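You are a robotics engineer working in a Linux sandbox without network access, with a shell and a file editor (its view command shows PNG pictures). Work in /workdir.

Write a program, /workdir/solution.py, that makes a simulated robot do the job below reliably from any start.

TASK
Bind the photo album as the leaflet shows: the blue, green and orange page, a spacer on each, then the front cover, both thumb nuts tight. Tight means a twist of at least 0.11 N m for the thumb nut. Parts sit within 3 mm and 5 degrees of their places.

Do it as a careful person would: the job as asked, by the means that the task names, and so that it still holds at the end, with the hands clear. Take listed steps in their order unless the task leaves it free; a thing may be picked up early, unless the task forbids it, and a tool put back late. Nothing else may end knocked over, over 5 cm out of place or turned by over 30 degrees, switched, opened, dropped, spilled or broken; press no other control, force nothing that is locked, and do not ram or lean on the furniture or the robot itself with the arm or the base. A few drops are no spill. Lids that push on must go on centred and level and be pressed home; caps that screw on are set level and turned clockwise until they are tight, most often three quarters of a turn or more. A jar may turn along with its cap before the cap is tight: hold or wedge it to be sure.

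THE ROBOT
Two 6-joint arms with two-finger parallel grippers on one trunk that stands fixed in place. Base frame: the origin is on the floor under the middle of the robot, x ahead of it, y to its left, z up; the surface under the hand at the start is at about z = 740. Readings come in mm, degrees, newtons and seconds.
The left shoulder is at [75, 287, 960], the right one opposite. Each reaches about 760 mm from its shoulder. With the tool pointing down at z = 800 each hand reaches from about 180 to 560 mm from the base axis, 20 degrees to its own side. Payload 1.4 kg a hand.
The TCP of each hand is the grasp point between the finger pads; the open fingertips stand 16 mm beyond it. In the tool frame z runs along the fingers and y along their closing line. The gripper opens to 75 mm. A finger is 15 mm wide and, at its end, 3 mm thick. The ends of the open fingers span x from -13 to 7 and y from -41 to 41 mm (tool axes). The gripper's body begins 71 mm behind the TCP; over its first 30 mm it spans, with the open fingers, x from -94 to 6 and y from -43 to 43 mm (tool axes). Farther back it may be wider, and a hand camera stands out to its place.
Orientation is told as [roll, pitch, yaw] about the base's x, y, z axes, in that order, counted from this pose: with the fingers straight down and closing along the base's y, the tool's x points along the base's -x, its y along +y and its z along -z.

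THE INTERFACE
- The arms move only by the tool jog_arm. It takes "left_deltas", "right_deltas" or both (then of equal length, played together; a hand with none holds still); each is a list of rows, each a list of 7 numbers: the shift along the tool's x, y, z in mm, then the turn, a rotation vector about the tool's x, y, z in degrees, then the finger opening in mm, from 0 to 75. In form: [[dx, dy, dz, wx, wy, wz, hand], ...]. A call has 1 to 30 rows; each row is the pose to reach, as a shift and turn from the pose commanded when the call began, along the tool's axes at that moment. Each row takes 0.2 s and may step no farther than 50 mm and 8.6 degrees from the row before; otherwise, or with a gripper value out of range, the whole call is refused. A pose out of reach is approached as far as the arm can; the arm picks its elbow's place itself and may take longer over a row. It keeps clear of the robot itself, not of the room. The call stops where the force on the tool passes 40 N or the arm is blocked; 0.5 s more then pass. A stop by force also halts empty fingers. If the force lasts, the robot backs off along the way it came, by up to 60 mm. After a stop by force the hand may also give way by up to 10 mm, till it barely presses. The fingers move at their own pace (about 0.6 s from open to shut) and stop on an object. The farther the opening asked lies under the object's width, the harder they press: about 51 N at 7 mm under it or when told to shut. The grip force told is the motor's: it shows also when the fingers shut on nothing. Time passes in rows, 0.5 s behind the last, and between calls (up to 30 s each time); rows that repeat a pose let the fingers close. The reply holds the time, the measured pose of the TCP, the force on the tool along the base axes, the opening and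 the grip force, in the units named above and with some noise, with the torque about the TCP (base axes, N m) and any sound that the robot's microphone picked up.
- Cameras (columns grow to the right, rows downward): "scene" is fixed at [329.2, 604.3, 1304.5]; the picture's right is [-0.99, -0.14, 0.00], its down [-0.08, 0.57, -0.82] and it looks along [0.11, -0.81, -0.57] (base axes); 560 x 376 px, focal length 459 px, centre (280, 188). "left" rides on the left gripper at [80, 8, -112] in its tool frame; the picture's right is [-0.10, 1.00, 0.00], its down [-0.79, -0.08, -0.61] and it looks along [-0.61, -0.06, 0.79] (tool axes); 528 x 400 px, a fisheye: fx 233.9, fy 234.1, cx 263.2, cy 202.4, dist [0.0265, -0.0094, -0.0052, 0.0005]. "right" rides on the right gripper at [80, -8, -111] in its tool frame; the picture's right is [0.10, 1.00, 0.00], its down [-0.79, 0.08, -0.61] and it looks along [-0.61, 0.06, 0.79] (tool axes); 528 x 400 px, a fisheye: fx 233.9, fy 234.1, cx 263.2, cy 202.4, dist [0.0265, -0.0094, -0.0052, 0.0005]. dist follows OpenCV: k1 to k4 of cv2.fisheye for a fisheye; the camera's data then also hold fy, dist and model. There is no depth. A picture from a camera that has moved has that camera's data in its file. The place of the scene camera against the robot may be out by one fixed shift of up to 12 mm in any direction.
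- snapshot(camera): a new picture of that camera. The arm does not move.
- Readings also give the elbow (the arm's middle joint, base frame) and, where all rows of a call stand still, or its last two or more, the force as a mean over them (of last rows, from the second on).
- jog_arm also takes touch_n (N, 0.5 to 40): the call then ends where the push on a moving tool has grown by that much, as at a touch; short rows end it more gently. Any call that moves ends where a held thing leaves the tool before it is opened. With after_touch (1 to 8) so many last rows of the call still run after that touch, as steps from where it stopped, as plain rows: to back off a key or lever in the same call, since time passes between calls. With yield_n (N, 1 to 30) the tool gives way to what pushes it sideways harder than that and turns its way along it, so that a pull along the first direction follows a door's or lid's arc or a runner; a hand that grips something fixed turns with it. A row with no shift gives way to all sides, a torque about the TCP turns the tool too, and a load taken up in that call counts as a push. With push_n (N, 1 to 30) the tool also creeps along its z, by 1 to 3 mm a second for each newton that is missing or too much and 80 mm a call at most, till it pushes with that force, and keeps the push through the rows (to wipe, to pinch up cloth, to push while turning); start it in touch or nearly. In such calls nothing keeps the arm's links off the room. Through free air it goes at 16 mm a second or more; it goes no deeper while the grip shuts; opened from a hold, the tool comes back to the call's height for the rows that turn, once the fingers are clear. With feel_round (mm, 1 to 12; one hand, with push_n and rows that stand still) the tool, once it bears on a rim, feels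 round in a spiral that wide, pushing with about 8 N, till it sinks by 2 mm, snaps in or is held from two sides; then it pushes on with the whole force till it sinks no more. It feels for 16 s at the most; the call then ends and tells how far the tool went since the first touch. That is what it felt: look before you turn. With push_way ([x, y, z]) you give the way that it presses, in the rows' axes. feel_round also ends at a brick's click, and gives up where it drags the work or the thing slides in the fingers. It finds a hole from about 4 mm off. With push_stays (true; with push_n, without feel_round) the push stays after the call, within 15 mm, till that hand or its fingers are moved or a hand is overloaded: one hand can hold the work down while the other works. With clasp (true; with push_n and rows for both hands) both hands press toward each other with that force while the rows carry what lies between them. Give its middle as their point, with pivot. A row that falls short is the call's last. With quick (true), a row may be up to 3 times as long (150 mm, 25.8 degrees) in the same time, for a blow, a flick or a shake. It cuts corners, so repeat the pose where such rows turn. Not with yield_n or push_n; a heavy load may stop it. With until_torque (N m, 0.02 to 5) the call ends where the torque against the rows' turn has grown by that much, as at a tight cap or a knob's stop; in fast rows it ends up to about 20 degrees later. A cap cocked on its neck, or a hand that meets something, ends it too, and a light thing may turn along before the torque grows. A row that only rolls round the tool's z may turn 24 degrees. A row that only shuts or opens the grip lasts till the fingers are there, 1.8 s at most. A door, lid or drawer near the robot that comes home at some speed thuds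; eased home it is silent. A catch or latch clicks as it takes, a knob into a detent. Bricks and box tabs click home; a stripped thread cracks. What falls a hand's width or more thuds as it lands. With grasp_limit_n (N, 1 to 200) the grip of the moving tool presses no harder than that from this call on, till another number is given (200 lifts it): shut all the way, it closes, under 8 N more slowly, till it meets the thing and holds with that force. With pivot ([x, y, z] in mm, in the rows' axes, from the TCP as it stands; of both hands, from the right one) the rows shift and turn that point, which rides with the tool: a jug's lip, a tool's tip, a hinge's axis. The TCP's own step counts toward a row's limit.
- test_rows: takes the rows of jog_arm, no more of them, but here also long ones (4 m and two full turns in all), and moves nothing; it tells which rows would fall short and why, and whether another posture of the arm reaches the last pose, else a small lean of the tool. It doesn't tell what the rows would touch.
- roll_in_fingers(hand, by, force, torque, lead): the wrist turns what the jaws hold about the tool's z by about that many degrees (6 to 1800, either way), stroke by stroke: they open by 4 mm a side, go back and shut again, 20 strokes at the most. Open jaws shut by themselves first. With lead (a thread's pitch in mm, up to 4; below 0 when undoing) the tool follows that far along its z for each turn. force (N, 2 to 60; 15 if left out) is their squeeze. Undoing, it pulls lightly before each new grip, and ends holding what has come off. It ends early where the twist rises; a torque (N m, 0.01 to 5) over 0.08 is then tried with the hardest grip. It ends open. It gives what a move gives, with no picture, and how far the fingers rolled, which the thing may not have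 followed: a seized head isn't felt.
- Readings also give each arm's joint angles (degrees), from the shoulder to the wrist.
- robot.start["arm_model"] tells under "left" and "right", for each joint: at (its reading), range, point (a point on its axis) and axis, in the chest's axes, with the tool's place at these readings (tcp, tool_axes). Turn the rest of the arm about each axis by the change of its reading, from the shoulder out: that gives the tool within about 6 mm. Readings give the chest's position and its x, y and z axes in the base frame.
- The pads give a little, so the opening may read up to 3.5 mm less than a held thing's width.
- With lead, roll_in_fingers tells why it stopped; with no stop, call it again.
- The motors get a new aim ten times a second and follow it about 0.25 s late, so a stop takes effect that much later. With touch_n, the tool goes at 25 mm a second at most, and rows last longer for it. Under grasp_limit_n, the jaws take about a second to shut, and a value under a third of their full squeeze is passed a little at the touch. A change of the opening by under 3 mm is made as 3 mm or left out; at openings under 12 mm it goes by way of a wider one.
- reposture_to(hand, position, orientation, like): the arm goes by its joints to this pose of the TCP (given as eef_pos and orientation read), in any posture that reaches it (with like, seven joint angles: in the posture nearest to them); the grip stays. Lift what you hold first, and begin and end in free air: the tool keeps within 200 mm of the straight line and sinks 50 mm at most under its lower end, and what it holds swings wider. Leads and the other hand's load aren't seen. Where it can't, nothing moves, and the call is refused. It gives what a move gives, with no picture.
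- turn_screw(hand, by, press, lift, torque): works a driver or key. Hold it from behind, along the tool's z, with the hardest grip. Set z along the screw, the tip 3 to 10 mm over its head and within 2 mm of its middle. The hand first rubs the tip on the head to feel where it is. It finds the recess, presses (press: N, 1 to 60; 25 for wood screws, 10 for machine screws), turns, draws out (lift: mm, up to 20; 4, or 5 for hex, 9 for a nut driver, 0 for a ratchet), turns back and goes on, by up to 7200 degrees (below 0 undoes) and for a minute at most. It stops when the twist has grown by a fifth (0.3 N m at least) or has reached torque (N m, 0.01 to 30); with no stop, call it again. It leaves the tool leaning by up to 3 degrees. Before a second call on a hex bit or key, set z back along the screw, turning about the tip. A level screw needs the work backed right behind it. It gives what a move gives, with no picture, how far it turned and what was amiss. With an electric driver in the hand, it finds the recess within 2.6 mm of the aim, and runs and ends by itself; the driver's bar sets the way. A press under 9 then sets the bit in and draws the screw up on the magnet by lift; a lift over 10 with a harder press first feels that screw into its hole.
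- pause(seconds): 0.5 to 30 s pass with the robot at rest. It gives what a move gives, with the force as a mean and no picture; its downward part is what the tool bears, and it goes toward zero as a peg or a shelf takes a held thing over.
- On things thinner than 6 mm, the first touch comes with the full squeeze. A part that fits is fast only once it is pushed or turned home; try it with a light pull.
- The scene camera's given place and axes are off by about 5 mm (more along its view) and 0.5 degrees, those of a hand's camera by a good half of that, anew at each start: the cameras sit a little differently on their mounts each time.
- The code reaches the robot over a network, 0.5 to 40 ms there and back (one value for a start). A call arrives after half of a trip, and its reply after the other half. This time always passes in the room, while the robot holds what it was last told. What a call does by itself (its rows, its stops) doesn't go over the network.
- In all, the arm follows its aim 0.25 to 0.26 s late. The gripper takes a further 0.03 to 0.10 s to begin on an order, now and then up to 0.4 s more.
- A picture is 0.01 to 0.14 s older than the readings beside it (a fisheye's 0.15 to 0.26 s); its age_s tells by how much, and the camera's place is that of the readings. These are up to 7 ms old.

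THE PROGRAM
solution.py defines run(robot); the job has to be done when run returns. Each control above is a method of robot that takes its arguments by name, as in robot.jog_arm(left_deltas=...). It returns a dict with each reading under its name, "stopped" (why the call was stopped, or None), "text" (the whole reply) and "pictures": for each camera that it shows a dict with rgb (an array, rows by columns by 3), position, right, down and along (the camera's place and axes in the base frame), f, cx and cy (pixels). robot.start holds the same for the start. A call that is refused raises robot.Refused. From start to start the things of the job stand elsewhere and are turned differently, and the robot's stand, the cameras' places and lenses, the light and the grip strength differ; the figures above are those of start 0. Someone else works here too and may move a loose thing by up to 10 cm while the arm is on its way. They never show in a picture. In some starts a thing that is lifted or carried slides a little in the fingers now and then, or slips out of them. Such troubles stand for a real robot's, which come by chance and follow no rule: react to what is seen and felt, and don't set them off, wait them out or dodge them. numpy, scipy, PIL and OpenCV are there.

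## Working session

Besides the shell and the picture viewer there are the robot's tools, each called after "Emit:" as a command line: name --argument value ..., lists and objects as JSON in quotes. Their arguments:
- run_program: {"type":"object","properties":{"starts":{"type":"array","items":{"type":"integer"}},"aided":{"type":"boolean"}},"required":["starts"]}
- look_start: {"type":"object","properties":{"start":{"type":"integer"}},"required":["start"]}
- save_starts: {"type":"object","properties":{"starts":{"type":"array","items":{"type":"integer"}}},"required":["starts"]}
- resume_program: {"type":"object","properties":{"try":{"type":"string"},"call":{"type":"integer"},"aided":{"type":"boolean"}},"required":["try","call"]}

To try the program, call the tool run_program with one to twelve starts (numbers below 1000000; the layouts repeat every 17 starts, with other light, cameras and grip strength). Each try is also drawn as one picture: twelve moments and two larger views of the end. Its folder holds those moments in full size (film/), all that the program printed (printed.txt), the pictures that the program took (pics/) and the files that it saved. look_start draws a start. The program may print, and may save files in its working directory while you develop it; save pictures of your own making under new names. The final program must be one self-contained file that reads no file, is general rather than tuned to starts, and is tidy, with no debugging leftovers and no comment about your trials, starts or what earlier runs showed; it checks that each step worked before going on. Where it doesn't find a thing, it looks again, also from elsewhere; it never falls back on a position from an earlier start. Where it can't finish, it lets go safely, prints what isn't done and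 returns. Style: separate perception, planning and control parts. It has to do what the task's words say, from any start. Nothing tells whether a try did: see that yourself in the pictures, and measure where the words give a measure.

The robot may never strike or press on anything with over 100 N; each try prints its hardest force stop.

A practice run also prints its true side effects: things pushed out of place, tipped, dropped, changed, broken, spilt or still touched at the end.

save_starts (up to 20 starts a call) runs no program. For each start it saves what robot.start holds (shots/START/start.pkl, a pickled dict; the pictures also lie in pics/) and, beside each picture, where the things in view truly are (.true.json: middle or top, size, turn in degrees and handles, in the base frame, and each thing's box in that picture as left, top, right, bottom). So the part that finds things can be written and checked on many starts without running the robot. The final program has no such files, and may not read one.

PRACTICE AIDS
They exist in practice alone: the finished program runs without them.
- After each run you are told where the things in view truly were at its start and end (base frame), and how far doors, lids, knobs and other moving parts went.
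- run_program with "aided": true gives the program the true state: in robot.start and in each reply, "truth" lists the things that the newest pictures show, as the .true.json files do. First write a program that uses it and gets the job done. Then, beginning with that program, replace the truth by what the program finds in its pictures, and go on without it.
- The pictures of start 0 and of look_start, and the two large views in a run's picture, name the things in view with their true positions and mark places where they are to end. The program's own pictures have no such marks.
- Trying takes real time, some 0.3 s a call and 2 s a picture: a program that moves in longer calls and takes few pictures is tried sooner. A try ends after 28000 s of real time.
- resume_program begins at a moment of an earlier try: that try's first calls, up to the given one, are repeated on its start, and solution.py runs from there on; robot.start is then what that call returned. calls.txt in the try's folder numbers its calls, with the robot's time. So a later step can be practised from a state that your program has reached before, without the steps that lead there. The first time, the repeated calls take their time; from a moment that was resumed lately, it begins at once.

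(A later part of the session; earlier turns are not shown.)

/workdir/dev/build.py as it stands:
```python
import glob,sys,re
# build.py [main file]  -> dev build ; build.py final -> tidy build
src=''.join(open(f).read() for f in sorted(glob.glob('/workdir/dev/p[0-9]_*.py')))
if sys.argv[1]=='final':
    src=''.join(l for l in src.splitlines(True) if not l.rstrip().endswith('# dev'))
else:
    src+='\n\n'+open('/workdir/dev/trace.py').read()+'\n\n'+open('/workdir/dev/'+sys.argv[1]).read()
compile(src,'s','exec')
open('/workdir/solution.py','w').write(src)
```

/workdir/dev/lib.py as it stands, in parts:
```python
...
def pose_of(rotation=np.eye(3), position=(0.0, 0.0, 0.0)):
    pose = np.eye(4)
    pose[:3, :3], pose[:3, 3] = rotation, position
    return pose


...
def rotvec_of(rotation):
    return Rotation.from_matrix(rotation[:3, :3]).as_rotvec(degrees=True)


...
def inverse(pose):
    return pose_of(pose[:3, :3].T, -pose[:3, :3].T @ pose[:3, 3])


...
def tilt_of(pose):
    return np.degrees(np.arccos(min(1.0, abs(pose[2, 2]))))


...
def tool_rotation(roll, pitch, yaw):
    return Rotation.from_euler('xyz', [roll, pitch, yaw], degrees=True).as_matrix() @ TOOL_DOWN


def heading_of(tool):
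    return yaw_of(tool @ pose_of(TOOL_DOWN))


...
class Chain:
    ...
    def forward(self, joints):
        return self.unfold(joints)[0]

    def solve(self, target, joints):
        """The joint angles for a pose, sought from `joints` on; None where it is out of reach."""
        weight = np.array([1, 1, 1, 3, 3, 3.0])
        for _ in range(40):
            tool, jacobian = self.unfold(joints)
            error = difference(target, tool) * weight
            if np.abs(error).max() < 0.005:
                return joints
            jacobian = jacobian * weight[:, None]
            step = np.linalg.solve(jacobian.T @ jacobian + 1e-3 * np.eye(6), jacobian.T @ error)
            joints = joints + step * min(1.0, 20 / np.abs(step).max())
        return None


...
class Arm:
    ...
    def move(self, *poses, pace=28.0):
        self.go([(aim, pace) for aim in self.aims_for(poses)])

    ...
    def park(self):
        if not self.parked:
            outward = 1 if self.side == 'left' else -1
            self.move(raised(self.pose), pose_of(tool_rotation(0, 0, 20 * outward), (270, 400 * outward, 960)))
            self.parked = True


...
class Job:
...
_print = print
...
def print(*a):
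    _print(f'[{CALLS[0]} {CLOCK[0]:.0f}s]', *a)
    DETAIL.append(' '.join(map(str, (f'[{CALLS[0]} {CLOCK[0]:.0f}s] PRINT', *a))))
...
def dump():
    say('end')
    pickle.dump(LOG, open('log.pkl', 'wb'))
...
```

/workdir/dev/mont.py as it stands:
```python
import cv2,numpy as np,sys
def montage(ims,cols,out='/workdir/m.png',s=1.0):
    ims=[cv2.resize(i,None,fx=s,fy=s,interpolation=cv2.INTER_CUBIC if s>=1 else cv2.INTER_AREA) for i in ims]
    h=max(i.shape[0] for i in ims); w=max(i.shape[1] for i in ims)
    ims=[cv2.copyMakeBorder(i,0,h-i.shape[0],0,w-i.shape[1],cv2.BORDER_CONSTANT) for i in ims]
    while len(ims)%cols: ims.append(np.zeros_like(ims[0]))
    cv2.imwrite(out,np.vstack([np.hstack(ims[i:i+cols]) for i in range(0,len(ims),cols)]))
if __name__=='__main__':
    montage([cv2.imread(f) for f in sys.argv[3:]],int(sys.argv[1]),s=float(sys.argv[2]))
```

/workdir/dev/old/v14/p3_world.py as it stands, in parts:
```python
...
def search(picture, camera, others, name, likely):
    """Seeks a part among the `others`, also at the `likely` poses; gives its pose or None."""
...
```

```bash
cd /workdir; awk '/put on nut1/{f=1} f' runs/019_start176/detail.txt | grep -v "  look" | cut -c1-220 | head -30; cd dev; cat > t57.py <<'E'
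from load import *
import re
rows=[]
for f in sorted(glob.glob('/workdir/runs/01[5-9]_*/log.pkl')):
    L=pickle.load(open(f,'rb'))
    for e in L:
        if 'reply' in e and 'out of reach' in e['reply']['text']:
            t=e['reply']['text']; i=t.index('out of reach')
            print(f.split('/')[-2],e['call'],e['side'],e['joints'].round(0),e['pose'][:3,3].round(0),round(heading_of(e['pose'])),round(tilt_of(e['pose'])),t[max(0,i-60):i+150].replace('\n',' | '))
E
python t57.py | cut -c1-330
```

```text
[252 493s] ===== put on nut1
[252 493s] carry right 2.21 direct [282.49 140.29 793.  ] 57.92 lean 14.0 heading -1.88 57.92
[254 502s]     settled [-0.16  0.06  0.09 -0.21 -0.05 -0.13] sag [-0.02  0.87 -0.14 -0.06  0.12 -0.16] [-0.5 -0.1  0.6]
[255 502s] grasp miss [ 0.31  1.95  3.47  0.61 -0.45  0.06]
[256 505s] PRINT Trying to put on nut1: the right arm fell short of a pose
[259 510s] ===== put on nut1
[259 510s] carry right 2.21 direct [282.49 140.29 793.  ] 57.92 lean 14.0 heading -1.88 57.92
[260 514s]     settled [ 0.47 -0.96  0.61 -0.2   0.05  0.4 ] sag [ 0.35  0.1   0.34 -0.22  0.16  0.16] [ 0.2 -0.1  0.1]
[261 514s] grasp miss [-1.99  1.96  1.67  0.23 -0.45  0.09]
[262 518s] PRINT Trying to put on nut1: the right arm fell short of a pose
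[265 522s] ===== put on nut1
[265 522s] carry right 2.19 direct [282.49 140.29 793.  ] 57.92 lean 14.0 heading -1.88 57.92
[266 527s]     settled [-0.67  0.41  0.01 -0.25 -0.4  -0.39] sag [-0.19  0.43  0.35 -0.42 -0.16 -0.15] [ 0.6 -0.2  0.5]
[267 527s] grasp miss [ 0.21 -1.83 -1.16  0.25  0.3  -0.23]
[268 530s] PRINT Trying to put on nut1: the right arm fell short of a pose
[271 535s] ===== put on nut1
[271 535s] carry right 2.19 direct [282.49 140.29 793.  ] 57.92 lean 14.0 heading -1.88 57.92
[272 540s]     settled [-0.03 -0.06 -0.11  0.03 -0.08  0.15] sag [-0.2   0.4   0.3  -0.41 -0.19 -0.09] [-0.5 -0.6  0.1]
[273 540s] grasp miss [ 1.11  0.37  0.39  0.16  0.03 -0.13]
[274 544s] PRINT Trying to put on nut1: the right arm fell short of a pose
[277 548s] ===== put on nut1
[277 548s] carry right 2.19 direct [282.49 140.29 793.  ] 57.92 lean 14.0 heading -1.88 57.92
[278 554s]     settled [ 0.12 -0.29 -0.24  0.55 -0.07 -0.4 ] sag [-0.15  0.29  0.21 -0.19 -0.22 -0.25] [ 0.   0.4 -0.4]
[279 554s] grasp miss [0.09 0.16 1.84 0.   0.12 0.45]
[280 557s] PRINT Trying to put on nut1: the right arm fell short of a pose
[283 561s] ===== put on nut1
[283 561s] carry right 2.2 direct [282.49 140.29 793.  ] 57.92 lean 14.0 heading -1.88 57.92
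[284 566s]     settled [ 0.07  0.17  0.29 -0.1   0.11  0.24] sag [-0.12  0.36  0.33 -0.23 -0.17 -0.15] [-0.9  0.7  0.6]
[285 566s] grasp miss [-2.22 -0.22 -1.51 -0.16  0.28 -0.11]
[286 570s] PRINT Trying to put on nut1: the right arm fell short of a pose
[0 0s] 015_start186 213 right [ 16. -13. 138.  56.  87.  17.] [ 178. -241.  885.] 0 1  87.5, 16.5] | right_elbow: [23.0, -311.0, 1216.9] | right hand out of reach, approached as far as the arm can: row 12 (row 12: the arm would meet the robot's body; short by 6.0 mm and 0.0 degrees) | right joints all
[0 0s] 015_start186 215 right [ 23. -20. 144.  57.  88.  24.] [ 145. -225.  883.] 0 2  87.9, 23.8] | right_elbow: [-3.9, -327.9, 1208.1] | right hand out of reach, approached as far as the arm can: row 7 (row 7: the arm would meet the robot's body; short by 11.0 mm and 0.0 degrees) | right joints allo
[0 0s] 017_start102 59 right [ -5. -11. 135.  56.  89.  -3.] [ 233. -316.  890.] 0 0  88.5, -3.0] | right_elbow: [28.1, -297.0, 1219.0] | right hand out of reach, approached as far as the arm can: row 5 (row 5: the arm would meet the robot's body; short by 15.0 mm and 0.0 degrees) | right joints allo
[0 0s] 017_start19 38 right [  6. -12. 136.  57.  90.   8.] [ 228. -285.  893.] 0 1 , 90.1, 8.0] | right_elbow: [25.7, -303.0, 1218.0] | right hand out of reach, approached as far as the arm can: row 3 (row 3: the arm would meet the robot's body; short by 6.0 mm and 0.0 degrees) | right joints allow
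[0 0s] 017_start2 36 right [  4. -11. 136.  57.  90.   6.] [ 228. -290.  889.] 0 0 , 89.9, 6.2] | right_elbow: [31.2, -301.9, 1218.8] | right hand out of reach, approached as far as the arm can: row 3 (row 3: the arm would meet the robot's body; short by 6.0 mm and 0.0 degrees) | right joints allow
[0 0s] 017_start2 53 right [ 31. -26. 145.  63.  89.  33.] [ 147. -234.  891.] 0 1 89.3, 33.1] | right_elbow: [-22.7, -350.1, 1197.0] | right hand out of reach, approached as far as the arm can: row 4 (row 4: the arm would meet the robot's body; short by 7.0 mm and 0.0 degrees) | right joints allow
[0 0s] 017_start36 36 right [  5. -12. 136.  57.  90.   7.] [ 232. -288.  891.] 1 1 , 89.9, 6.6] | right_elbow: [26.9, -303.0, 1219.0] | right hand out of reach, approached as far as the arm can: row 3 (row 3: the arm would meet the robot's body; short by 6.0 mm and 0.0 degrees) | right joints allow
[0 0s] 017_start36 54 right [ 12. -11. 137.  55.  90.  13.] [ 226. -263.  883.] 2 1  89.7, 12.5] | right_elbow: [30.1, -307.1, 1219.0] | right hand out of reach, approached as far as the arm can: row 6 (row 6: the arm would meet the robot's body; short by 14.0 mm and 1.0 degrees) | right joints allo
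[0 0s] 017_start36 55 right [ 13. -12. 137.  56.  90.  13.] [ 226. -263.  886.] 2 1  90.0, 12.9] | right_elbow: [27.9, -307.0, 1219.0] | right hand out of reach, approached as far as the arm can: row 2 (row 2: the arm would meet the robot's body; short by 7.0 mm and 0.0 degrees) | right joints allow
[0 0s] 019_start176 256 right [ 20.  13. 145.  11.  92.  20.] [ 269. -216.  772.] -2 14 92.4, 20.0] | right_elbow: [133.0, -274.1, 1218.0] | right hand out of reach, approached as far as the arm can: row 12 (row 12: the arm would meet the robot's body; short by 5.0 mm and 0.0 degrees) | right joints all
[0 0s] 019_start176 262 right [ 19.  13. 145.  10.  92.  20.] [ 270. -217.  771.] -2 14 92.4, 19.6] | right_elbow: [134.9, -274.0, 1217.1] | right hand out of reach, approached as far as the arm can: row 12 (row 12: the arm would meet the robot's body; short by 3.0 mm and 0.0 degrees) | right joints all
[0 0s] 019_start176 268 right [ 20.  13. 145.  10.  92.  20.] [ 270. -217.  771.] -2 14 92.2, 19.5] | right_elbow: [135.0, -272.8, 1217.1] | right hand out of reach, approached as far as the arm can: row 12 (row 12: the arm would meet the robot's body; short by 4.0 mm and 0.0 degrees) | right joints all
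[0 0s] 019_start176 274 right [ 20.  12. 145.  11.  93.  20.] [ 269. -217.  773.] -2 14 92.7, 20.0] | right_elbow: [132.1, -273.9, 1218.0] | right hand out of reach, approached as far as the arm can: row 12 (row 12: the arm would meet the robot's body; short by 7.0 mm and 0.0 degrees) | right joints all
[0 0s] 019_start176 280 right [ 20.  12. 145.  10.  92.  20.] [ 270. -217.  772.] -2 14 92.4, 19.6] | right_elbow: [131.9, -274.1, 1218.0] | right hand out of reach, approached as far as the arm can: row 12 (row 12: the arm would meet the robot's body; short by 3.0 mm and 0.0 degrees) | right joints all
[0 0s] 019_start176 286 right [ 20.  12. 146.  10.  93.  20.] [ 268. -217.  773.] -2 14 92.8, 20.0] | right_elbow: [131.0, -275.0, 1218.1] | right hand out of reach, approached as far as the arm can: row 11 (row 11: the arm would meet the robot's body; short by 4.0 mm and 0.0 degrees) | right joints all
```

```bash
cd /workdir/dev; cat > x10.py <<'E'
def run(robot):
    job=Job(robot); arm=job.arms[1]
    job.arms[0].park()
    arm.move(pose_of(tool_rotation(0,0,0),(340,-220,870)))
    command=inverse(arm.chain.forward(arm.aim)); out=[]
    for y in range(-360,61,42):
        for z in (765,850,890):
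            for lean in (0,14,28):
                for heading in (-70,-35,0,35,70):
                    xs=np.arange(350,120,-10)
                    steps=[command@pose_of(tool_rotation(0,-lean,heading),(x,y,z)) for x in xs]
                    rows=[[*map(float,np.r_[s[:3,3],rotvec_of(s)]),40.0] for s in steps]
                    try: text=robot.test_rows(right_deltas=rows)['text']
                    except Exception as e: text='EXC '+str(e)
                    out.append((y,z,lean,heading,text))
        pickle.dump(out,open('map.pkl','wb'))
    _print(out[0],out[-1])
E
python build.py x10.py
```

```text
(no output)
```

Emit:
run_program --starts '[0]' --aided true

```text
start 0: the program ran to its end; ended at 24 s after 497 calls; force stops 0; side effects: none; picture: runs/020_start0/film.png
truly, at the start (base frame, mm): album page middle [562.0, -70.0, 762.0], turned -90.0 degrees; album spacer middle [414.0, -205.0, 753.0], turned -90.0 degrees; album page middle [562.0, 135.0, 762.0], turned -90.0 degrees; album spacer middle [414.0, -255.0, 753.0], turned -90.0 degrees; album page middle [412.0, 135.0, 762.0], turned -90.0 degrees; album spacer middle [414.0, -305.0, 753.0], turned -90.0 degrees; front cover middle [562.0, -260.0, 763.0], turned -90.0 degrees; thumb nut middle [379.0, -365.0, 755.0], turned -90.0 degrees; thumb nut middle [439.0, -365.0, 755.0], turned -90.0 degrees; back cover middle [414.0, -70.0, 775.0], turned -90.0 degrees; photo album project board middle [484.0, -80.0, 748.0], turned -90.0 degrees
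truly, at the end (base frame, mm): album page middle [562.0, -70.0, 762.0], turned -90.0 degrees; album spacer middle [414.0, -205.0, 753.0], turned -90.0 degrees; album page middle [562.0, 135.0, 762.0], turned -90.0 degrees; album spacer middle [414.0, -255.0, 753.0], turned -90.0 degrees; album page middle [412.0, 135.0, 762.0], turned -90.0 degrees; album spacer middle [414.0, -305.0, 753.0], turned -90.0 degrees; front cover middle [562.0, -260.0, 763.0], turned -90.0 degrees; thumb nut middle [379.0, -365.0, 755.0], turned -90.0 degrees; thumb nut middle [439.0, -365.0, 755.0], turned -90.0 degrees; back cover middle [414.0, -70.0, 775.0], turned -90.0 degrees; photo album project board middle [484.0, -80.0, 748.0], turned -90.0 degrees
(-360, 765, 0, -70, "right hand would fall short: row 14, 15, 16, 17, 18, 19, 20, 21, 22, 23 (row 14: the arm would meet the robot's body; short by 5.0 mm and 0.0 degrees; no clear posture reaches the last pose from here)") (60, 890, 28, 70, 'every row is in reach')
```

```bash
cd /workdir/dev; cat > t58.py <<'E'
from load import *
import re
M=pickle.load(open('/workdir/runs/020_start0/map.pkl','rb'))
xs=np.arange(350,120,-10); R={}
other=set()
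for y,z,lean,h,t in M:
    m=re.search(r"\(row (\d+): ([^;]*); short by ([\d.]+)",t)
    if m and 'body' in m.group(2): R[y,z,lean,h]=xs[int(m.group(1))-1]+float(m.group(3))
    elif m: R[y,z,lean,h]=-1; other.add(m.group(2))
    else: R[y,z,lean,h]=0
print(other)
for z in (765,850,890):
    for lean in (0,14,28):
        for h in (-70,-35,0,35,70):
            print(z,lean,f'{h:4d}',' '.join(f'{R[y,z,lean,h]:4.0f}' for y in range(-360,61,42)))
pickle.dump(R,open('body.pkl','wb'))
E
python t58.py
```

```text
[0 0s] {'joint 6 at its end (1 is at the shoulder)', 'joint 4, 6 at its end (1 is at the shoulder)'}
[0 0s] 765 0  -70  225  225  225  225  225  225  225  225   -1   -1   -1
[0 0s] 765 0  -35  204  204  204  204  204  204  204  204  204  205  205
[0 0s] 765 0    0  195  204  203  196  185  171  170  170  171  172  172
[0 0s] 765 0   35  205  205  205  205  205  205  205  205  205  207  207
[0 0s] 765 0   70  226  226  226  226  226  226  226  226  226  226  226
[0 0s] 765 14  -70  231  231  231  231  231  231   -1   -1   -1   -1   -1
[0 0s] 765 14  -35  276  276  276  276  276  276  276  276  276  277  277
[0 0s] 765 14    0  292  293  293  293  293  293  293  293  292  292  292
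[0 0s] 765 14   35  267  268  268  268  268  268  268  268  269  268  268
[0 0s] 765 14   70  231  231  231  231  231  231  231  231  231  231  231
[0 0s] 765 28  -70  237  237  237  237  237   -1   -1   -1   -1   -1   -1
[0 0s] 765 28  -35  296  296  296  296  296  296  296  296  296  296  296
[0 0s] 765 28    0  312  312  312  312  313  313  313  313  313  313  313
[0 0s] 765 28   35  274  285  285  285  285  285  285  285  285  285  285
[0 0s] 765 28   70  235  235  235  235  235  235  235  235  235  235  235
[0 0s] 850 0  -70  208  208  208  208  208  208  208   -1   -1   -1   -1
[0 0s] 850 0  -35  214  210  195  195  195  195  195  195  195  195  195
[0 0s] 850 0    0  174  225  225  202  171  172  172  170  170  171  172
[0 0s] 850 0   35  195  195  195  207  195  195  195  195  195  195  195
[0 0s] 850 0   70  208  208  208  208  208  208  208  208  208  208  208
[0 0s] 850 14  -70  209  209  209  209  209  209   -1   -1   -1   -1   -1
[0 0s] 850 14  -35  242  225  197  197  197  197  197  197  198  198  197
[0 0s] 850 14    0  196  253  254  237  174  174  174  174  174  173  173
[0 0s] 850 14   35  197  197  204  227  223  197  197  197  198  198  197
[0 0s] 850 14   70  209  209  209  209  209  209  209  209  209  209  209
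[0 0s] 850 28  -70  210  210  210  210   -1   -1   -1   -1   -1   -1   -1
[0 0s] 850 28  -35  245  209  198  198  198  198  198  200  200  200  200
[0 0s] 850 28    0  204  261  261  237  176  176  176  176  176  176  175
[0 0s] 850 28   35  198  198  200  230  230  200  200  200  200  200  200
[0 0s] 850 28   70  210  210  210  210  210  210  210  210  210  210  210
[0 0s] 890 0  -70  151  179  190  177  161   -1   -1   -1   -1   -1   -1
[0 0s] 890 0  -35  204  194  164  166  136    0    0    0    0    0    0
[0 0s] 890 0    0  135  214  213  162    0    0    0    0    0    0    0
[0 0s] 890 0   35  169  163  182  201  173    0    0    0    0    0    0
[0 0s] 890 0   70  178  190  177  141  147    0    0    0    0    0    0
[0 0s] 890 14  -70  162  193  193  176   -1   -1   -1   -1   -1   -1   -1
[0 0s] 890 14  -35  233  214  178  177  137    0    0    0    0    0    0
[0 0s] 890 14    0  184  247  246  220    0    0    0    0    0    0    0
[0 0s] 890 14   35  179  177  198  221  215    0    0    0    0    0    0
[0 0s] 890 14   70  179  194  192  139  157  154    0    0    0    0    0
[0 0s] 890 28  -70  173  199  192   -1   -1   -1   -1   -1   -1   -1   -1
[0 0s] 890 28  -35  259  230  189  184    0    0    0   -1   -1   -1   -1
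[0 0s] 890 28    0  217  274  275  258  144    0    0    0    0    0    0
[0 0s] 890 28   35  185  187  209  239  245  215    0    0    0    0    0
[0 0s] 890 28   70  177  194  198  160  169  171  152    0    0    0    0
```

```bash
cd /workdir/dev; cat > t59.py <<'E'
from load import *
L=pickle.load(open(glob.glob(f'/workdir/runs/{sys.argv[1]}*')[0]+'/log.pkl','rb'))
for e in L:
    if e['tag']=='jog' and int(sys.argv[2])<=e['call']<=int(sys.argv[3]):
        print(e['call'],e['side'][0],e['rows'],e['joints'].round(0),(e['joints']-e['aim']).round(1),e['pose'][:3,3].round(0),e['reply']['stopped'],e['reply'][e['side']+'_wrist_force'])
E
python t59.py 019_start105 318 400 | cut -c1-200
```

```text
[0 0s] 319 l 15 [ 24.  31. 102.  43.  93.  28.] [-0.1 -0.9  0.2 -0.1 -0.2  0.3] [385. 148. 822.] None [-0.1, -0.8, 1.2]
[0 0s] 321 l 10 [ 24.  31. 102.  42.  93.  28.] [-0.1 -1.4 -0.2  1.1 -0.3  0.3] [384. 148. 820.] None [-1.8, -0.4, 3.5]
[0 0s] 323 l 25 [ 24.  32. 102.  42.  93.  27.] [-0.2 -0.4  0.1 -0.  -0.6 -0.2] [386. 148. 817.] None [-0.2, -0.5, 0.6]
[0 0s] 325 l 19 [ 28.  30. 104.  44.  84. -57.] [-0.3 -0.1 -0.1 -0.4 -0.3  0.3] [386. 148. 816.] None [1.2, -0.5, -1.0]
[0 0s] 326 l 2 [ 28.  30. 104.  44.  84. -57.] [-0.3 -0.1 -0.1 -0.4 -0.3  0.2] [386. 148. 816.] None [0.1, 0.1, -0.1]
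[0 0s] 327 l 5 [ 28.  27. 101.  51.  84. -58.] [-0.2  0.   0.1 -0.  -0.6 -0.2] [387. 148. 850.] None [0.4, 0.4, -0.3]
[0 0s] 329 l 30 [ 19.  27. 100.  54.  91.  82.] [-0.5  0.2 -0.4  0.2 -0.6 -0.4] [392. 147. 857.] None [2.2, -0.3, 1.1]
[0 0s] 330 l 13 [ 18.  29. 102.  51.  90.  81.] [-0.1 -0.3 -0.5  0.4 -0.3 -0.1] [387. 149. 837.] None [-0.2, 0.1, 0.2]
[0 0s] 332 l 14 [ 18.  31. 105.  45.  90.  81.] [-0.1 -0.6 -0.2  0.2 -0.3  0.1] [387. 149. 813.] None [0.5, 0.0, 0.2]
[0 0s] 334 l 3 [ 18.  32. 103.  46.  91.  76.] [-0.6 -0.5  0.1 -0.  -0.6  0. ] [388. 151. 815.] None [-2.3, -0.2, -0.2]
[0 0s] 335 l 3 [ 19.  33. 102.  47.  91.  70.] [-0.2 -0.4  0.1 -0.  -0.3  0.1] [387. 149. 813.] None [-1.2, 0.9, 0.2]
[0 0s] 336 l 2 [ 19.  33. 102.  47.  90.  70.] [-0.2 -0.5  0.2 -0.1 -0.4  0. ] [387. 149. 814.] None [-0.9, -0.1, 0.1]
[0 0s] 337 l 3 [ 19.  34. 101.  47.  90.  63.] [-0.4 -0.8  0.6 -0.5 -0.6  0.3] [387. 149. 814.] None [0.9, -0.2, 0.3]
[0 0s] 338 l 3 [20. 35. 99. 48. 90. 55.] [-0.4 -0.6  0.4 -0.4 -0.6  0.2] [388. 149. 814.] None [-0.4, -0.6, 0.4]
[0 0s] 339 l 3 [20. 36. 97. 48. 90. 48.] [-0.4 -0.5  0.3 -0.2 -0.7  0.1] [388. 149. 814.] None [-0.1, -0.1, -1.6]
[0 0s] 340 l 3 [21. 37. 96. 49. 90. 40.] [-0.4 -0.5  0.2 -0.1 -0.6  0.2] [388. 148. 814.] None [-0.5, 0.2, -0.5]
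[0 0s] 341 l 3 [22. 38. 94. 50. 90. 33.] [-0.4 -0.1 -0.4  0.4 -0.8 -0.2] [388. 148. 814.] None [-0.1, 0.6, -0.4]
[0 0s] 342 l 4 [ 18.  31. 105.  45.  90.  81.] [-0.2  0.  -0.3  0.3 -0.6 -0.4] [388. 149. 815.] None [2.1, -1.5, -0.3]
[0 0s] 343 l 12 [ 32.  29. 107.  45.  90. -85.] [-0.4 -0.  -0.4  0.5 -0.9 -0.2] [386. 146. 815.] None [1.9, -1.5, 0.6]
[0 0s] 344 l 10 [ 18.  31. 105.  45.  90.  81.] [-0.3 -0.2 -0.2  0.2 -0.6 -0.6] [388. 150. 816.] None [0.8, -1.4, 0.1]
[0 0s] 345 l 12 [ 32.  29. 108.  45.  90. -85.] [-0.4 -0.2 -0.3  0.5 -0.8 -0. ] [386. 147. 816.] None [0.4, -0.8, -0.1]
[0 0s] 346 l 10 [ 18.  31. 105.  45.  90.  81.] [-0.2 -0.1 -0.1  0.  -0.5 -0.3] [388. 149. 815.] None [2.3, -1.1, -0.6]
[0 0s] 347 l 12 [ 32.  29. 108.  44.  90. -85.] [-0.5 -0.3  0.   0.2 -0.8 -0.2] [386. 147. 816.] None [0.6, -1.7, 0.3]
[0 0s] 348 l 10 [ 18.  31. 105.  46.  91.  81.] [-0.3  0.2 -0.5  0.5 -0.5 -0.6] [388. 150. 815.] None [2.3, 0.1, 0.2]
[0 0s] 349 l 12 [ 32.  29. 108.  44.  90. -85.] [-0.4 -0.  -0.3  0.4 -0.8 -0. ] [386. 146. 815.] None [0.1, 0.2, 0.0]
[0 0s] 350 l 10 [ 18.  31. 105.  45.  90.  81.] [-0.2 -0.  -0.3  0.3 -0.6 -0.3] [388. 149. 815.] None [1.3, -0.5, -1.1]
[0 0s] 351 l 12 [ 32.  29. 108.  44.  90. -85.] [-0.4 -0.2 -0.1  0.3 -0.7 -0.3] [386. 147. 816.] None [1.8, -1.3, 0.5]
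[0 0s] 352 l 10 [ 18.  31. 105.  45.  90.  81.] [-0.2  0.2 -0.4  0.1 -0.6 -0.5] [389. 149. 814.] None [1.6, -1.0, -0.9]
[0 0s] 353 l 12 [ 32.  29. 108.  44.  90. -85.] [-0.4 -0.2  0.   0.  -0.5 -0.1] [386. 147. 815.] None [2.2, -0.7, -1.3]
[0 0s] 354 l 10 [ 18.  31. 105.  45.  90.  81.] [-0.1 -0.   0.  -0.1 -0.6 -0.6] [387. 149. 814.] None [2.1, -0.8, -0.8]
[0 0s] 355 l 12 [ 33.  30. 108.  44.  91. -84.] [-0.3  0.1 -0.3  0.3 -0.2  0.1] [387. 147. 815.] None [2.4, -1.9, -0.9]
[0 0s] 356 l 10 [ 18.  31. 105.  45.  90.  81.] [-0.1 -0.  -0.1  0.1 -0.6 -0.2] [388. 149. 815.] None [1.3, -0.7, -0.5]
[0 0s] 357 l 12 [ 32.  30. 107.  45.  91. -84.] [-0.3  0.1 -0.4  0.5 -0.5  0.1] [386. 147. 815.] None [2.4, -1.7, -0.2]
[0 0s] 358 l 10 [ 19.  31. 105.  45.  91.  81.] [ 0.1  0.1 -0.3  0.1 -0.4 -0.3] [388. 148. 814.] None [1.2, 0.1, -0.1]
[0 0s] 359 l 12 [ 32.  30. 107.  44.  90. -84.] [-0.5  0.3 -0.5  0.5 -0.8  0.3] [386. 147. 814.] None [1.3, -0.6, 0.6]
[0 0s] 360 l 10 [ 19.  31. 105.  45.  90.  81.] [ 0.1  0.1 -0.3  0.1 -0.5 -0.3] [388. 148. 815.] None [1.8, -0.5, -0.3]
[0 0s] 361 l 12 [ 32.  30. 108.  44.  90. -85.] [-0.6  0.  -0.3  0.5 -0.7 -0.3] [386. 148. 815.] None [2.4, -1.1, 0.5]
[0 0s] 362 l 10 [ 18.  31. 105.  45.  90.  81.] [-0.   0.3 -0.4  0.3 -0.6 -0.3] [388. 148. 814.] None [1.8, -0.3, -0.3]
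[0 0s] 363 l 12 [ 33.  30. 108.  44.  91. -84.] [-0.3  0.1 -0.3  0.3 -0.5  0.2] [386. 147. 815.] None [0.8, -0.9, -0.5]
[0 0s] 364 l 10 [ 18.  31. 105.  45.  90.  81.] [-0.2  0.2 -0.5  0.3 -0.6 -0.4] [389. 148. 815.] None [1.6, -0.8, -0.4]
[0 0s] 365 l 12 [21. 37. 96. 50. 90. 45.] [0. 0. 0. 0. 0. 0.] [387. 148. 815.] stopped in row 4 (left hand): the torque grew by the amount asked; the commanded pose is now the measured one [0.7, -1.3,
[0 0s] 366 l 3 [ 19.  31. 105.  45.  91.  82.] [ 0.4  0.3 -0.1  0.2 -0.   0.1] [385. 148. 812.] None [1.6, -0.2, -0.4]
[0 0s] 367 l 3 [ 19.  33. 103.  46.  91.  76.] [ 0.  -0.2  0.2 -0.2 -0.1  0.6] [386. 149. 811.] None [-0.9, 0.0, 0.2]
[0 0s] 368 l 3 [ 19.  33. 102.  47.  91.  70.] [-0.  -0.2  0.2 -0.  -0.1  0.7] [387. 149. 812.] None [-0.9, -0.2, 1.0]
[0 0s] 369 l 2 [ 19.  33. 102.  46.  91.  70.] [ 0.2 -0.3  0.3 -0.2  0.2  0.7] [387. 148. 812.] None [-1.0, -0.3, 0.1]
[0 0s] 370 l 3 [ 20.  34. 100.  48.  91.  64.] [ 0.  -0.3  0.1  0.1  0.2  1.5] [387. 148. 812.] None [-1.6, 1.1, 0.9]
[0 0s] 371 l 3 [20. 35. 99. 48. 91. 57.] [-0.  -0.5  0.5 -0.4  0.2  1.9] [387. 148. 812.] None [-1.0, -0.4, 0.0]
[0 0s] 372 l 3 [20. 36. 97. 48. 91. 49.] [-0.3 -0.4  0.5 -0.2 -0.   2. ] [387. 149. 812.] None [-3.3, -1.0, -0.2]
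[0 0s] 373 l 2 [21. 36. 97. 48. 91. 49.] [-0.2 -0.4  0.5 -0.4  0.   1.1] [387. 149. 812.] None [-0.7, 0.2, 0.5]
[0 0s] 374 l 6 [21. 32. 94. 55. 92. 49.] [ 0.   0.3  0.5 -0.4  0.1  0.1] [386. 149. 847.] None [0.0, -0.4, -0.3]
[0 0s] 376 l 13 [-23.   1. 109.  71.  91.   0.] [ 0.5 -0.5  1.4 -0.9  0.7  0.8] [265. 398. 957.] None [0.3, 0.2, 0.3]
[0 0s] 377 r 12 [10. 30. 88. 63. 89. 13.] [-0.6 -0.9  1.7 -1.   0.3 -0.1] [ 412. -226.  886.] None [2.0, 1.0, 0.1]
[0 0s] 379 r 21 [12. 50. 78. 54. 90. 14.] [-0.3 -1.3  1.8 -0.9  0.7  0.2] [ 462. -199.  787.] None [-0.6, -0.5, -0.2]
[0 0s] 381 r 16 [13. 50. 78. 54. 90. 14.] [-0.2 -1.4  2.3 -1.2  1.   0.1] [ 461. -196.  788.] None [-0.1, 0.5, 0.9]
[0 0s] 383 r 16 [13. 51. 77. 55. 89. 14.] [-0.2 -0.8  1.6 -0.7  0.8 -0.1] [ 460. -194.  786.] None [-0.5, -0.6, 0.2]
[0 0s] 385 r 16 [13. 50. 78. 54. 90. 15.] [-0.2 -1.3  2.1 -1.   0.8  0.1] [ 462. -193.  791.] None [-0.7, 0.5, 1.4]
[0 0s] 387 r 2 [13. 50. 78. 54. 90. 15.] [-0.2 -1.3  2.1 -1.   0.8  0.1] [ 462. -193.  791.] None [-1.3, -0.6, -0.8]
[0 0s] 388 r 2 [13. 50. 77. 55. 90. 15.] [-0.1 -0.8  1.6 -0.7  0.9  0.1] [ 462. -193.  789.] None [0.0, 0.1, 0.3]
[0 0s] 389 r 8 [13. 45. 73. 65. 90. 15.] [-0.3 -0.6  2.7 -1.8  0.5 -0.1] [ 457. -194.  845.] None [0.1, 0.6, 0.5]
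[0 0s] 390 r 18 [13. 50. 78. 54. 90. 15.] [-0.2 -1.1  2.  -1.1  0.8  0.2] [ 461. -194.  788.] None [-1.6, 0.6, 0.7]
[0 0s] 392 r 16 [13. 50. 77. 55. 90. 15.] [-0.1 -1.1  1.6 -0.6  1.1  0.2] [ 462. -194.  789.] None [0.1, -0.3, 0.4]
[0 0s] 394 r 16 [13. 50. 78. 54. 89. 15.] [-0.1 -1.5  2.3 -1.2  1.   0.3] [ 462. -194.  790.] None [0.0, -0.2, -0.5]
[0 0s] 396 r 16 [12. 50. 78. 54. 89. 14.] [-0.3 -1.3  2.  -1.1  0.9  0.1] [ 461. -196.  788.] None [1.0, 0.8, 0.2]
[0 0s] 398 r 2 [12. 50. 78. 54. 89. 14.] [-0.3 -1.3  2.  -1.1  0.9  0.1] [ 462. -196.  788.] None [0.6, 1.1, 0.1]
[0 0s] 399 r 2 [12. 50. 78. 54. 89. 14.] [-0.3 -1.3  2.  -1.   0.9 -0.2] [ 461. -196.  787.] None [-0.8, -0.5, 0.4]
[0 0s] 400 r 8 [12. 45. 73. 65. 89. 14.] [-0.4 -0.5  2.7 -1.6  0.6 -0.2] [ 456. -197.  844.] None [-0.3, 0.0, -0.9]
```

```bash
cd /workdir; for s in 175 170 174 177; do echo "#### $s"; grep "PRINT\|DROPPED\|found\|carry\|CAUGHT" runs/019_start$s/detail.txt | cut -c1-190; done
```

```text
#### 175
[22 29s] carry right 5.8 direct [407.91 -65.51 753.  ] -0.73 lean 21.0 heading 14.02 14.27
[43 74s] carry right 0.57 direct [409.47  -1.31 756.  ] -0.86 lean 7.0 heading -0.9 -0.86
[60 110s] CAUGHT 1 [-0.05  0.45 34.02 -0.05  0.31 34.06]
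[70 129s] found green [559.47 137.92 755.89] -0.6 0.04 moved [-0.03  0.09 -0.11  0.03 -0.02  0.19]
[70 129s] carry left 5.04 direct [408.49 -65.76 765.  ] -1.04 lean 21.0 heading -0.6 -1.04
[78 157s] DROPPED green [519.5   80.01 819.46]
[80 159s] PRINT Trying to put on green: dropped on purpose
[85 165s] found green [545.88 126.93 755.98] -0.05 0.01 moved [ 27.    46.53 -63.26  -0.23  -1.72   0.59]
[85 165s] carry left 4.17 direct [408.49 -65.76 765.  ] -1.04 lean 14.0 heading -0.05 -1.04
[94 196s] PRINT Trying to put on green: the left arm does not reach [ 394. -100.  848.]
[101 208s] carry left 4.88 direct [408.49 -65.76 765.  ] -1.04 lean 14.0 heading -0.67 -1.04
[108 222s] PRINT Trying to put on green: the left arm does not reach [ 395. -100.  848.]
[115 235s] carry left 4.83 direct [408.49 -65.76 765.  ] -1.04 lean 14.0 heading -0.66 -1.04
[122 249s] PRINT Trying to put on green: the left arm does not reach [ 394. -100.  848.]
[129 261s] carry left 4.86 direct [408.49 -65.76 765.  ] -1.04 lean 14.0 heading -0.54 -1.04
[136 275s] PRINT Trying to put on green: the left arm does not reach [ 395. -100.  848.]
[143 287s] carry left 4.85 direct [408.49 -65.76 765.  ] -1.04 lean 14.0 heading -0.58 -1.04
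[152 305s] PRINT Trying to put on green: the left arm does not reach [ 394. -100.  848.]
[160 321s] PRINT Not done: put on green, put on spacer2, put on orange, put on spacer3, put on front, put on nut1, tighten nut1, put on nut2, tighten nut2, try nut1 once more
#### 170
[22 29s] carry right 5.29 direct [415.06 -70.93 753.  ] 0.27 lean 21.0 heading 0.38 0.27
[47 82s] carry right 0.4 direct [415.37  -6.38 756.  ] 0.14 lean 7.0 heading -0.02 0.14
[49 87s] PRINT Trying to put on spacer1: spacer1 is not where it should be
[54 95s] found spacer1 [ 405.17 -177.23  748.99] -2.93 0.01 moved [-10.25  27.81  -0.02   0.     0.01  -2.91]
[54 95s] carry right 0.43 direct [415.37  -6.38 756.  ] 0.14 lean 7.0 heading -2.93 0.14
[82 160s] found green [562.76 135.32 756.  ] 0.43 0.06 moved [-0.13 -0.01 -0.    0.03 -0.05  0.17]
[82 160s] carry left 3.96 direct [415.61 -70.79 765.  ] -0.05 lean 14.0 heading 0.43 -0.05
[118 248s] CAUGHT 1 [ 0.29  0.47 25.67  0.28  0.2  25.41]
[125 257s] carry right 0.41 direct [415.85  -6.96 768.  ] -0.1 lean 7.0 heading 0.0 -0.1
[134 279s] DROPPED spacer2 [417.72 -32.48 836.69]
[136 281s] PRINT Trying to put on spacer2: dropped on purpose
[140 285s] found spacer2 [416.58 -37.93 767.17] -0.29 0.46 moved [ -1.33  -5.58 -69.41  -0.84   1.05   0.14]
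[140 285s] carry right 0.42 direct [415.85  -6.96 768.  ] -0.1 lean 7.0 heading -0.29 -0.1
[165 344s] CAUGHT 1 [ 0.64  1.04 22.51  0.64  0.57 22.42]
[172 353s] carry left 2.59 direct [415.92 -71.13 777.  ] -0.17 lean 14.0 heading -29.95 -30.17
[181 375s] DROPPED orange [414.39 -43.19 828.5 ]
[183 377s] PRINT Trying to put on orange: dropped on purpose
[188 388s] found orange [413.59  14.52 788.94] -0.32 32.82 moved [ -0.74  57.9  -40.03 -32.89   0.56   0.18]
[188 388s] carry left 5.34 direct [415.92 -71.13 777.  ] -0.17 lean 14.0 heading 32.38 29.83
[197 418s] PRINT Trying to put on orange: the left arm does not reach [ 403. -106.  832.]
[204 433s] carry left 2.61 direct [415.92 -71.13 777.  ] -0.17 lean 14.0 heading -29.72 -30.17
[227 477s] carry right 0.44 direct [415.99  -6.76 780.  ] -0.1 lean 7.0 heading 0.01 -0.1
[249 525s] CAUGHT 1 [ 0.73 -0.05 10.72  0.73 -0.51 10.69]
[256 535s] found front [ 565.22 -259.83  755.9 ] 0.06 0.02 moved [ 0.57 -0.16 -0.1   0.    0.02 -0.19]
[256 535s] carry right 2.53 direct [416.05 -71.18 789.  ] -0.2 lean 14.0 heading 0.06 -0.2
[279 594s] CAUGHT 1 [1.08 0.92 1.57 1.08 0.87 1.73]
[284 598s] carry right 0.58 direct [383.42  -7.19 793.  ] 29.75 lean 7.0 heading 0.26 29.75
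[294 623s] DROPPED nut1 [401.05   5.78 828.82]
[296 625s] PRINT Trying to put on nut1: dropped on purpose
[301 635s] found nut1 [420.3   44.63 749.01] 0.26 0.04 moved [ 19.37  38.52 -80.1    0.13   1.07 -29.49]
[301 635s] carry left 0.27 direct [383.42  -7.19 793.  ] -0.25 lean 7.0 heading 0.26 -0.25
[373 805s] carry right 1.45 direct [449.4   -7.51 793.  ] 29.78 lean 14.0 heading 0.26 29.78
[382 828s] DROPPED nut2 [463.53   5.09 833.18]
[384 830s] PRINT Trying to put on nut2: dropped on purpose
[389 840s] found nut2 [508.18  -1.24 749.01] 0.26 0.05 moved [ 44.57  -6.56 -85.36  -0.03   1.02 -29.41]
[389 840s] carry right 8.73 relay [370.29  44.47 749.  ] -29.74 lean 21.0 heading 30.26 0.26
[393 864s] PRINT Trying to put on nut2: nut2 is not where it should be
[398 872s] found nut2 [503.74   7.74 749.  ] 0.26 0.0 moved [-4.45  8.97  0.    0.   -0.   -0.  ]
[398 872s] carry left 8.39 relay [370.29  44.47 749.  ] 0.26 lean 21.0 heading 0.26 0.26
[406 905s] PRINT Trying to put on nut2: nut2 is not where it should be
[412 920s] found nut2 [503.34   8.61 749.01] 0.26 0.03 moved [ 1.12  8.02 -0.    0.   -0.03  0.  ]
[412 920s] carry left 4.45 direct [449.4   -7.51 793.  ] 29.78 lean 14.0 heading -29.74 -0.22
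[416 938s] PRINT Trying to put on nut2: nut2 is not where it should be
[423 955s] found nut2 [507.64 -29.12 749.01] 0.26 0.0 moved [  4.3  -37.73   0.     0.     0.    -0.  ]
[423 955s] carry right 3.43 direct [449.4   -7.51 793.  ] 29.78 lean 14.0 heading 0.26 29.78
[429 978s] PRINT Trying to put on nut2: nut2 is not where it should be
[434 986s] found nut2 [502.01  16.34 749.01] 0.26 0.0 moved [-4.85 46.8   0.   -0.   -0.   -0.  ]
[434 986s] carry left 3.94 direct [449.4   -7.51 793.  ] 29.78 lean 14.0 heading -29.74 -0.22
[438 1005s] PRINT Trying to put on nut2: nut2 is not where it should be
[442 1015s] PRINT Not done: put on nut2, tighten nut2, try nut1 once more
#### 174
[22 28s] carry right 2.15 direct [371.46 -25.17 753.  ] -3.02 lean 14.0 heading -2.91 -3.02
[30 51s] DROPPED blue [371.4  -52.61 819.45]
[32 53s] PRINT Trying to put on blue: dropped on purpose
[37 59s] found blue [371.15 -52.47 753.03] -2.95 0.03 moved [  0.15   0.07 -66.28  -0.26   0.44  -0.18]
[37 59s] carry right 0.07 direct [371.46 -25.17 753.  ] -3.02 lean 0.0 heading -2.95 -3.02
[58 110s] carry right 0.36 direct [374.99  38.88 756.  ] -2.96 lean 7.0 heading -2.79 -2.96
[79 154s] CAUGHT 1 [ 1.17  0.33 32.91  1.17  0.32 32.31]
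[89 173s] found green [529.76 172.39 756.03] -2.8 0.0 moved [ 0.09 -0.2   0.03 -0.    0.    0.01]
[89 173s] carry left 0.49 direct [371.74 -25.51 765.  ] -3.12 lean 7.0 heading -2.8 -3.12
[97 203s] DROPPED green [377.79 -42.31 828.74]
[99 205s] PRINT Trying to put on green: dropped on purpose
[104 216s] found green [402.76  -5.06 783.87] -2.81 22.65 moved [ 25.08  37.55 -45.18  22.61  -1.28   0.28]
[104 216s] carry right 1.35 direct [371.74 -25.51 765.  ] -3.12 lean 0.0 heading -2.81 -3.12
[124 264s] carry right 0.37 direct [375.39  38.34 768.  ] -3.21 lean 7.0 heading -2.8 -3.21
[148 309s] carry left 0.6 direct [371.93 -25.92 777.  ] -3.33 lean 0.0 heading 27.15 26.67
[168 352s] CAUGHT 1 [-0.42  0.77 11.49 -0.43  0.69 11.46]
[175 360s] carry right 0.37 direct [375.61  37.95 780.  ] -3.31 lean 7.0 heading -2.45 -3.31
[186 387s] DROPPED spacer3 [373.61  10.61 822.9 ]
[188 389s] PRINT Trying to put on spacer3: dropped on purpose
[194 401s] found spacer3 [373.3    8.11 779.51] -3.91 0.41 moved [  0.67  -2.59 -42.21  -0.12   0.06  -0.38]
[194 401s] carry left 0.09 direct [375.61  37.95 780.  ] -3.31 lean 0.0 heading -3.91 -3.31
[211 441s] CAUGHT 1 [-0.1   0.29 11.21 -0.1   0.28 11.4 ]
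[219 455s] found front [ 510.44 -222.14  755.81] -2.56 0.1 moved [ 0.13 -0.2  -0.19 -0.02  0.09  0.25]
[219 455s] carry right 0.66 direct [372.02 -26.36 789.  ] -3.26 lean 7.0 heading -2.56 -3.26
[244 517s] CAUGHT 1 [0.6  1.56 1.37 0.59 1.34 0.97]
[249 522s] carry right 0.91 direct [342.07  39.67 793.  ] 57.03 lean 7.0 heading -2.81 57.03
[261 547s] DROPPED nut1 [347.6   15.55 831.72]
[263 549s] PRINT Trying to put on nut1: dropped on purpose
[268 560s] found nut1 [343.87 -42.57 793.22] -2.81 0.0 moved [ -3.11 -58.64 -38.73  -0.09  -0.22 -54.27]
[268 560s] carry left 0.2 direct [342.07  39.67 793.  ] -2.97 lean 0.0 heading -2.81 -2.97
[305 640s] PRINT Trying to put on nut1: nut1 does not go on
[313 654s] carry left 0.06 direct [342.1   40.06 793.  ] -2.86 lean 0.0 heading -2.81 -2.86
[401 844s] found nut2 [ 372.62 -329.6   749.01] -2.81 0.05 moved [-9.69 -8.82  0.01 -0.   -0.05 -0.  ]
[401 844s] carry right 1.36 direct [407.91  36.87 793.  ] 27.19 lean 14.0 heading -2.81 27.19
[440 934s] carry left 0.16 direct [407.91  36.87 793.  ] 27.19 lean 0.0 heading -2.81 -2.81
[537 1144s] PRINT The album is bound.
#### 177
[22 27s] carry left 4.66 direct [404.32 127.4  753.  ] -0.0 lean 21.0 heading 0.02 -0.0
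[32 58s] DROPPED blue [405.15  94.88 820.1 ]
[34 60s] PRINT Trying to put on blue: dropped on purpose
[39 66s] found blue [404.92  96.35 752.92] 0.16 0.05 moved [ -0.3    0.81 -66.45  -0.02   0.46   0.22]
[39 66s] carry left 0.0 direct [404.32 127.4  753.  ] -0.0 lean 0.0 heading 0.16 -0.0
[62 128s] CAUGHT 1 [ 0.82 -0.36 36.76  0.82 -0.73 36.69]
[70 140s] PRINT Trying to put on blue: back is not where it should be
[78 172s] found back [404.41 126.71 748.1 ] 0.68 0.77 moved [-0.16 -0.77 -0.91  0.67 -0.37  0.59]
[78 172s] carry left 0.88 direct [403.65 190.71 756.  ] 0.68 lean 7.0 heading 0.03 0.68
[86 201s] DROPPED spacer1 [405.14 159.73 819.82]
[88 203s] PRINT Trying to put on spacer1: dropped on purpose
[93 209s] found spacer1 [406.04 155.71 755.52] 0.74 0.3 moved [  0.77  -3.51 -64.21  -0.18   0.73  -0.03]
[93 209s] carry left 0.02 direct [403.65 190.71 756.  ] 0.68 lean 0.0 heading 0.74 0.68
[118 264s] found green [552.6  332.63 755.95] 0.03 0.09 moved [ 0.35 -0.15 -0.05  0.02 -0.09 -0.1 ]
[118 264s] carry left 1.51 direct [404.15 127.34 765.  ] 0.42 lean 14.0 heading 0.03 0.42
[142 321s] carry left 2.11 direct [403.72 191.29 768.  ] 0.35 lean 14.0 heading 0.16 0.35
[165 371s] CAUGHT 1 [ 1.82 -0.13 25.06  1.82 -0.01 25.34]
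[169 379s] CAUGHT 2 [ 1.42 -0.2  21.6   1.42 -0.17 21.36]
[175 388s] carry left 0.66 direct [404.08 127.56 777.  ] 0.29 lean 0.0 heading -29.81 -29.71
[200 436s] carry right 4.8 relay [390.   -12.58 749.  ] 0.13 lean 7.0 heading 0.26 0.13
[214 466s] carry left 0.53 direct [403.77 191.58 780.  ] 0.36 lean 7.0 heading 0.23 0.36
[237 511s] carry right 11.26 relay [405.07 -42.55 749.  ] 0.13 lean 28.0 heading 0.02 0.13
[249 548s] DROPPED front [410.32 -33.65 781.51]
[251 550s] PRINT Trying to put on front: dropped on purpose
[256 557s] found front [409.24 -38.45 748.72] -0.57 0.17 moved [ -1.56  -5.2  -32.59  -0.82   1.82  -0.27]
[256 557s] carry left 2.47 direct [404.22 127.5  789.  ] 0.24 lean 14.0 heading -0.57 0.24
[280 617s] carry right 4.28 relay [359.97   2.35 749.  ] 0.13 lean 0.0 heading 0.13 0.13
[294 651s] carry left 0.18 direct [370.81 191.49 793.  ] 0.41 lean 0.0 heading 0.13 0.41
[364 810s] carry right 4.29 relay [359.97   2.35 749.  ] 0.13 lean 0.0 heading 0.13 0.13
[373 836s] DROPPED nut2 [364.17   9.76 783.15]
[375 839s] PRINT Trying to put on nut2: dropped on purpose
[380 844s] found nut2 [364.4    6.71 749.  ] 0.13 0.03 moved [  0.79  -1.47 -31.34  -0.2    1.41   0.18]
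[380 844s] carry left 0.21 direct [436.81 192.1  793.  ] 0.44 lean 0.0 heading 0.13 0.44
[468 1046s] PRINT The album is bound.
```

```bash
cd /workdir; for d in runs/01[0-8]_*; do [ -f $d/detail.txt ] && echo "$d slid=$(grep -c SLID $d/detail.txt) $(grep 'PRINT' $d/detail.txt | grep -v 'on purpose' | sed 's/.*PRINT //' | cut -c1-70 | sort | uniq -c | tr '\n' '|' | tr -s ' ' | cut -c1-260)"; done
```

```text
runs/014_start102 slid=0  1 The album is bound.|
runs/014_start105 slid=0  1 Not done: put on front, put on nut1, tighten nut1, put on nut2, tighte| 10 Trying to put on front: front does not go on| 1 Trying to put on spacer2: spacer2 is not where it should be| 2 Trying to put on spacer3: spacer3 is not where it should be|
runs/014_start109 slid=0  1 The album is bound.| 2 Trying to put on front: front does not go on| 1 Trying to put on front: front sticks on the posts| 3 Trying to put on nut1: nut1 does not go on| 1 Trying to put on nut2: nut2 does not go on| 2 Trying to put on nut2: nut2 has slid in t
runs/014_start110 slid=0  1 Not done: put on front, put on nut1, tighten nut1, put on nut2, tighte| 9 Trying to put on front: the fingers do not get round front|
runs/015_start170 slid=0  1 The album is bound.| 1 Trying to put on orange: the left arm stopped in row 8 (left hand): th|
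runs/015_start173 slid=0  1 The album is bound.| 1 Trying to tighten nut1: the fingers have lost the nut|
runs/015_start174 slid=0  1 The album is bound.|
runs/015_start175 slid=0  1 The album is bound.|
runs/015_start176 slid=0  1 The album is bound.| 1 Trying to put on blue: the left arm stopped in row 10 (left hand): the| 1 Trying to put on nut1: nut1 is not where it should be| 1 Trying to tighten nut1: the fingers have lost the nut|
runs/015_start177 slid=0  1 The album is bound.| 1 Trying to put on spacer1: spacer1 is not where it should be|
runs/015_start178 slid=0  1 Not done: calibrate the right hand, put on blue, put on spacer1, put o| 6 Trying to calibrate the right hand: the board is not where it was|
runs/015_start179 slid=0  1 The album is bound.| 1 Trying to put on nut1: the grip on nut1 is 0 mm wide| 1 Trying to put on spacer2: the right arm stopped in row 8 (right hand):| 1 Trying to tighten nut1: the fingers have lost the nut| 1 Trying to tighten nut1: the left arm stopped in
runs/015_start181 slid=0  1 Not done: put on orange, put on spacer3, put on front, put on nut1, ti| 5 Trying to put on orange: orange is nowhere in view| 1 Trying to put on orange: the left arm stopped in row 9 (left hand): th| 1 Trying to put on spacer1: spacer1 is not where it shoul
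runs/015_start182 slid=0  1 The album is bound.|
runs/015_start184 slid=0  1 Not done: put on spacer1, put on green, put on spacer2, put on orange,| 6 Trying to put on spacer1: spacer1 is not where it should be|
runs/015_start186 slid=0  1 The album is bound.| 2 Trying to put on nut1: the fingers do not get round nut1| 2 Trying to tighten nut1: the fingers have lost the nut|
runs/016_start1 slid=0 
runs/017_start0 slid=0 
runs/017_start102 slid=0  1 spacer1 spacer1 is not where it should be| 1 the right arm fell short of a pose|
runs/017_start105 slid=0  1 nut2 nut2 is not where it should be| 1 spacer1 spacer1 is not where it should be| 1 spacer3 spacer3 is not where it should be|
runs/017_start109 slid=0 
runs/017_start110 slid=0  1 spacer2 spacer2 is not where it should be| 1 spacer3 spacer3 is not where it should be|
runs/017_start19 slid=0  1 spacer3 the right arm stopped in row 11 (right hand): the held thing l| 1 the right arm fell short of a pose|
runs/017_start2 slid=0  1 spacer1 the right arm stopped in row 6 (right hand): the held thing le| 1 spacer2 spacer2 is not where it should be| 1 spacer3 spacer3 is not where it should be| 2 the right arm fell short of a pose|
runs/017_start36 slid=0  1 spacer1 the right arm stopped in row 7 (right hand): the held thing le| 2 the board is not where it was| 3 the right arm fell short of a pose|
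runs/018_start173 slid=0  1 The album is bound.|
runs/018_start178 slid=0  1 The album is bound.|
runs/018_start179 slid=0  1 The album is bound.|
runs/018_start181 slid=0  1 The album is bound.|
runs/018_start184 slid=0  1 The album is bound.|
runs/018_start186 slid=0  1 The album is bound.| 1 Trying to put on spacer1: spacer1 is not where it should be|
```

```bash
cd /workdir; grep -h "STOP" runs/01[5-9]_*/detail.txt | grep -v "torque grew" | cut -c1-220; grep -c SLID runs/01[5-9]_*/detail.txt | grep -v ":0"
```

```text
[144 276s] STOP stopped in row 8 (left hand): the held thing left the tool; the commanded pose is now the measured one [401.32 130.19 836.26]
[31 53s] STOP stopped in row 10 (left hand): the held thing left the tool; the commanded pose is now the measured one [449.03  68.59 849.41]
[121 240s] STOP stopped in row 8 (right hand): the held thing left the tool; the commanded pose is now the measured one [411.52 -32.78 798.46]
[340 690s] STOP stopped in row 7 (left hand): the force on the tool passed its limit at 40 N (the readings are from after the stop); the commanded pose is now the measured one [391.74 135.42 813.41]
[152 294s] STOP stopped in row 9 (left hand): the held thing left the tool; the commanded pose is now the measured one [348.22 -37.13 848.73]
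[117 205s] STOP stopped in row 11 (right hand): the held thing left the tool; the commanded pose is now the measured one [ 332.66 -258.38  849.52]
[65 100s] STOP stopped in row 6 (right hand): the held thing left the tool; the commanded pose is now the measured one [ 323.01 -159.07  807.6 ]
[67 105s] STOP stopped in row 7 (right hand): the held thing left the tool; the commanded pose is now the measured one [ 326.6  -155.88  816.84]
```

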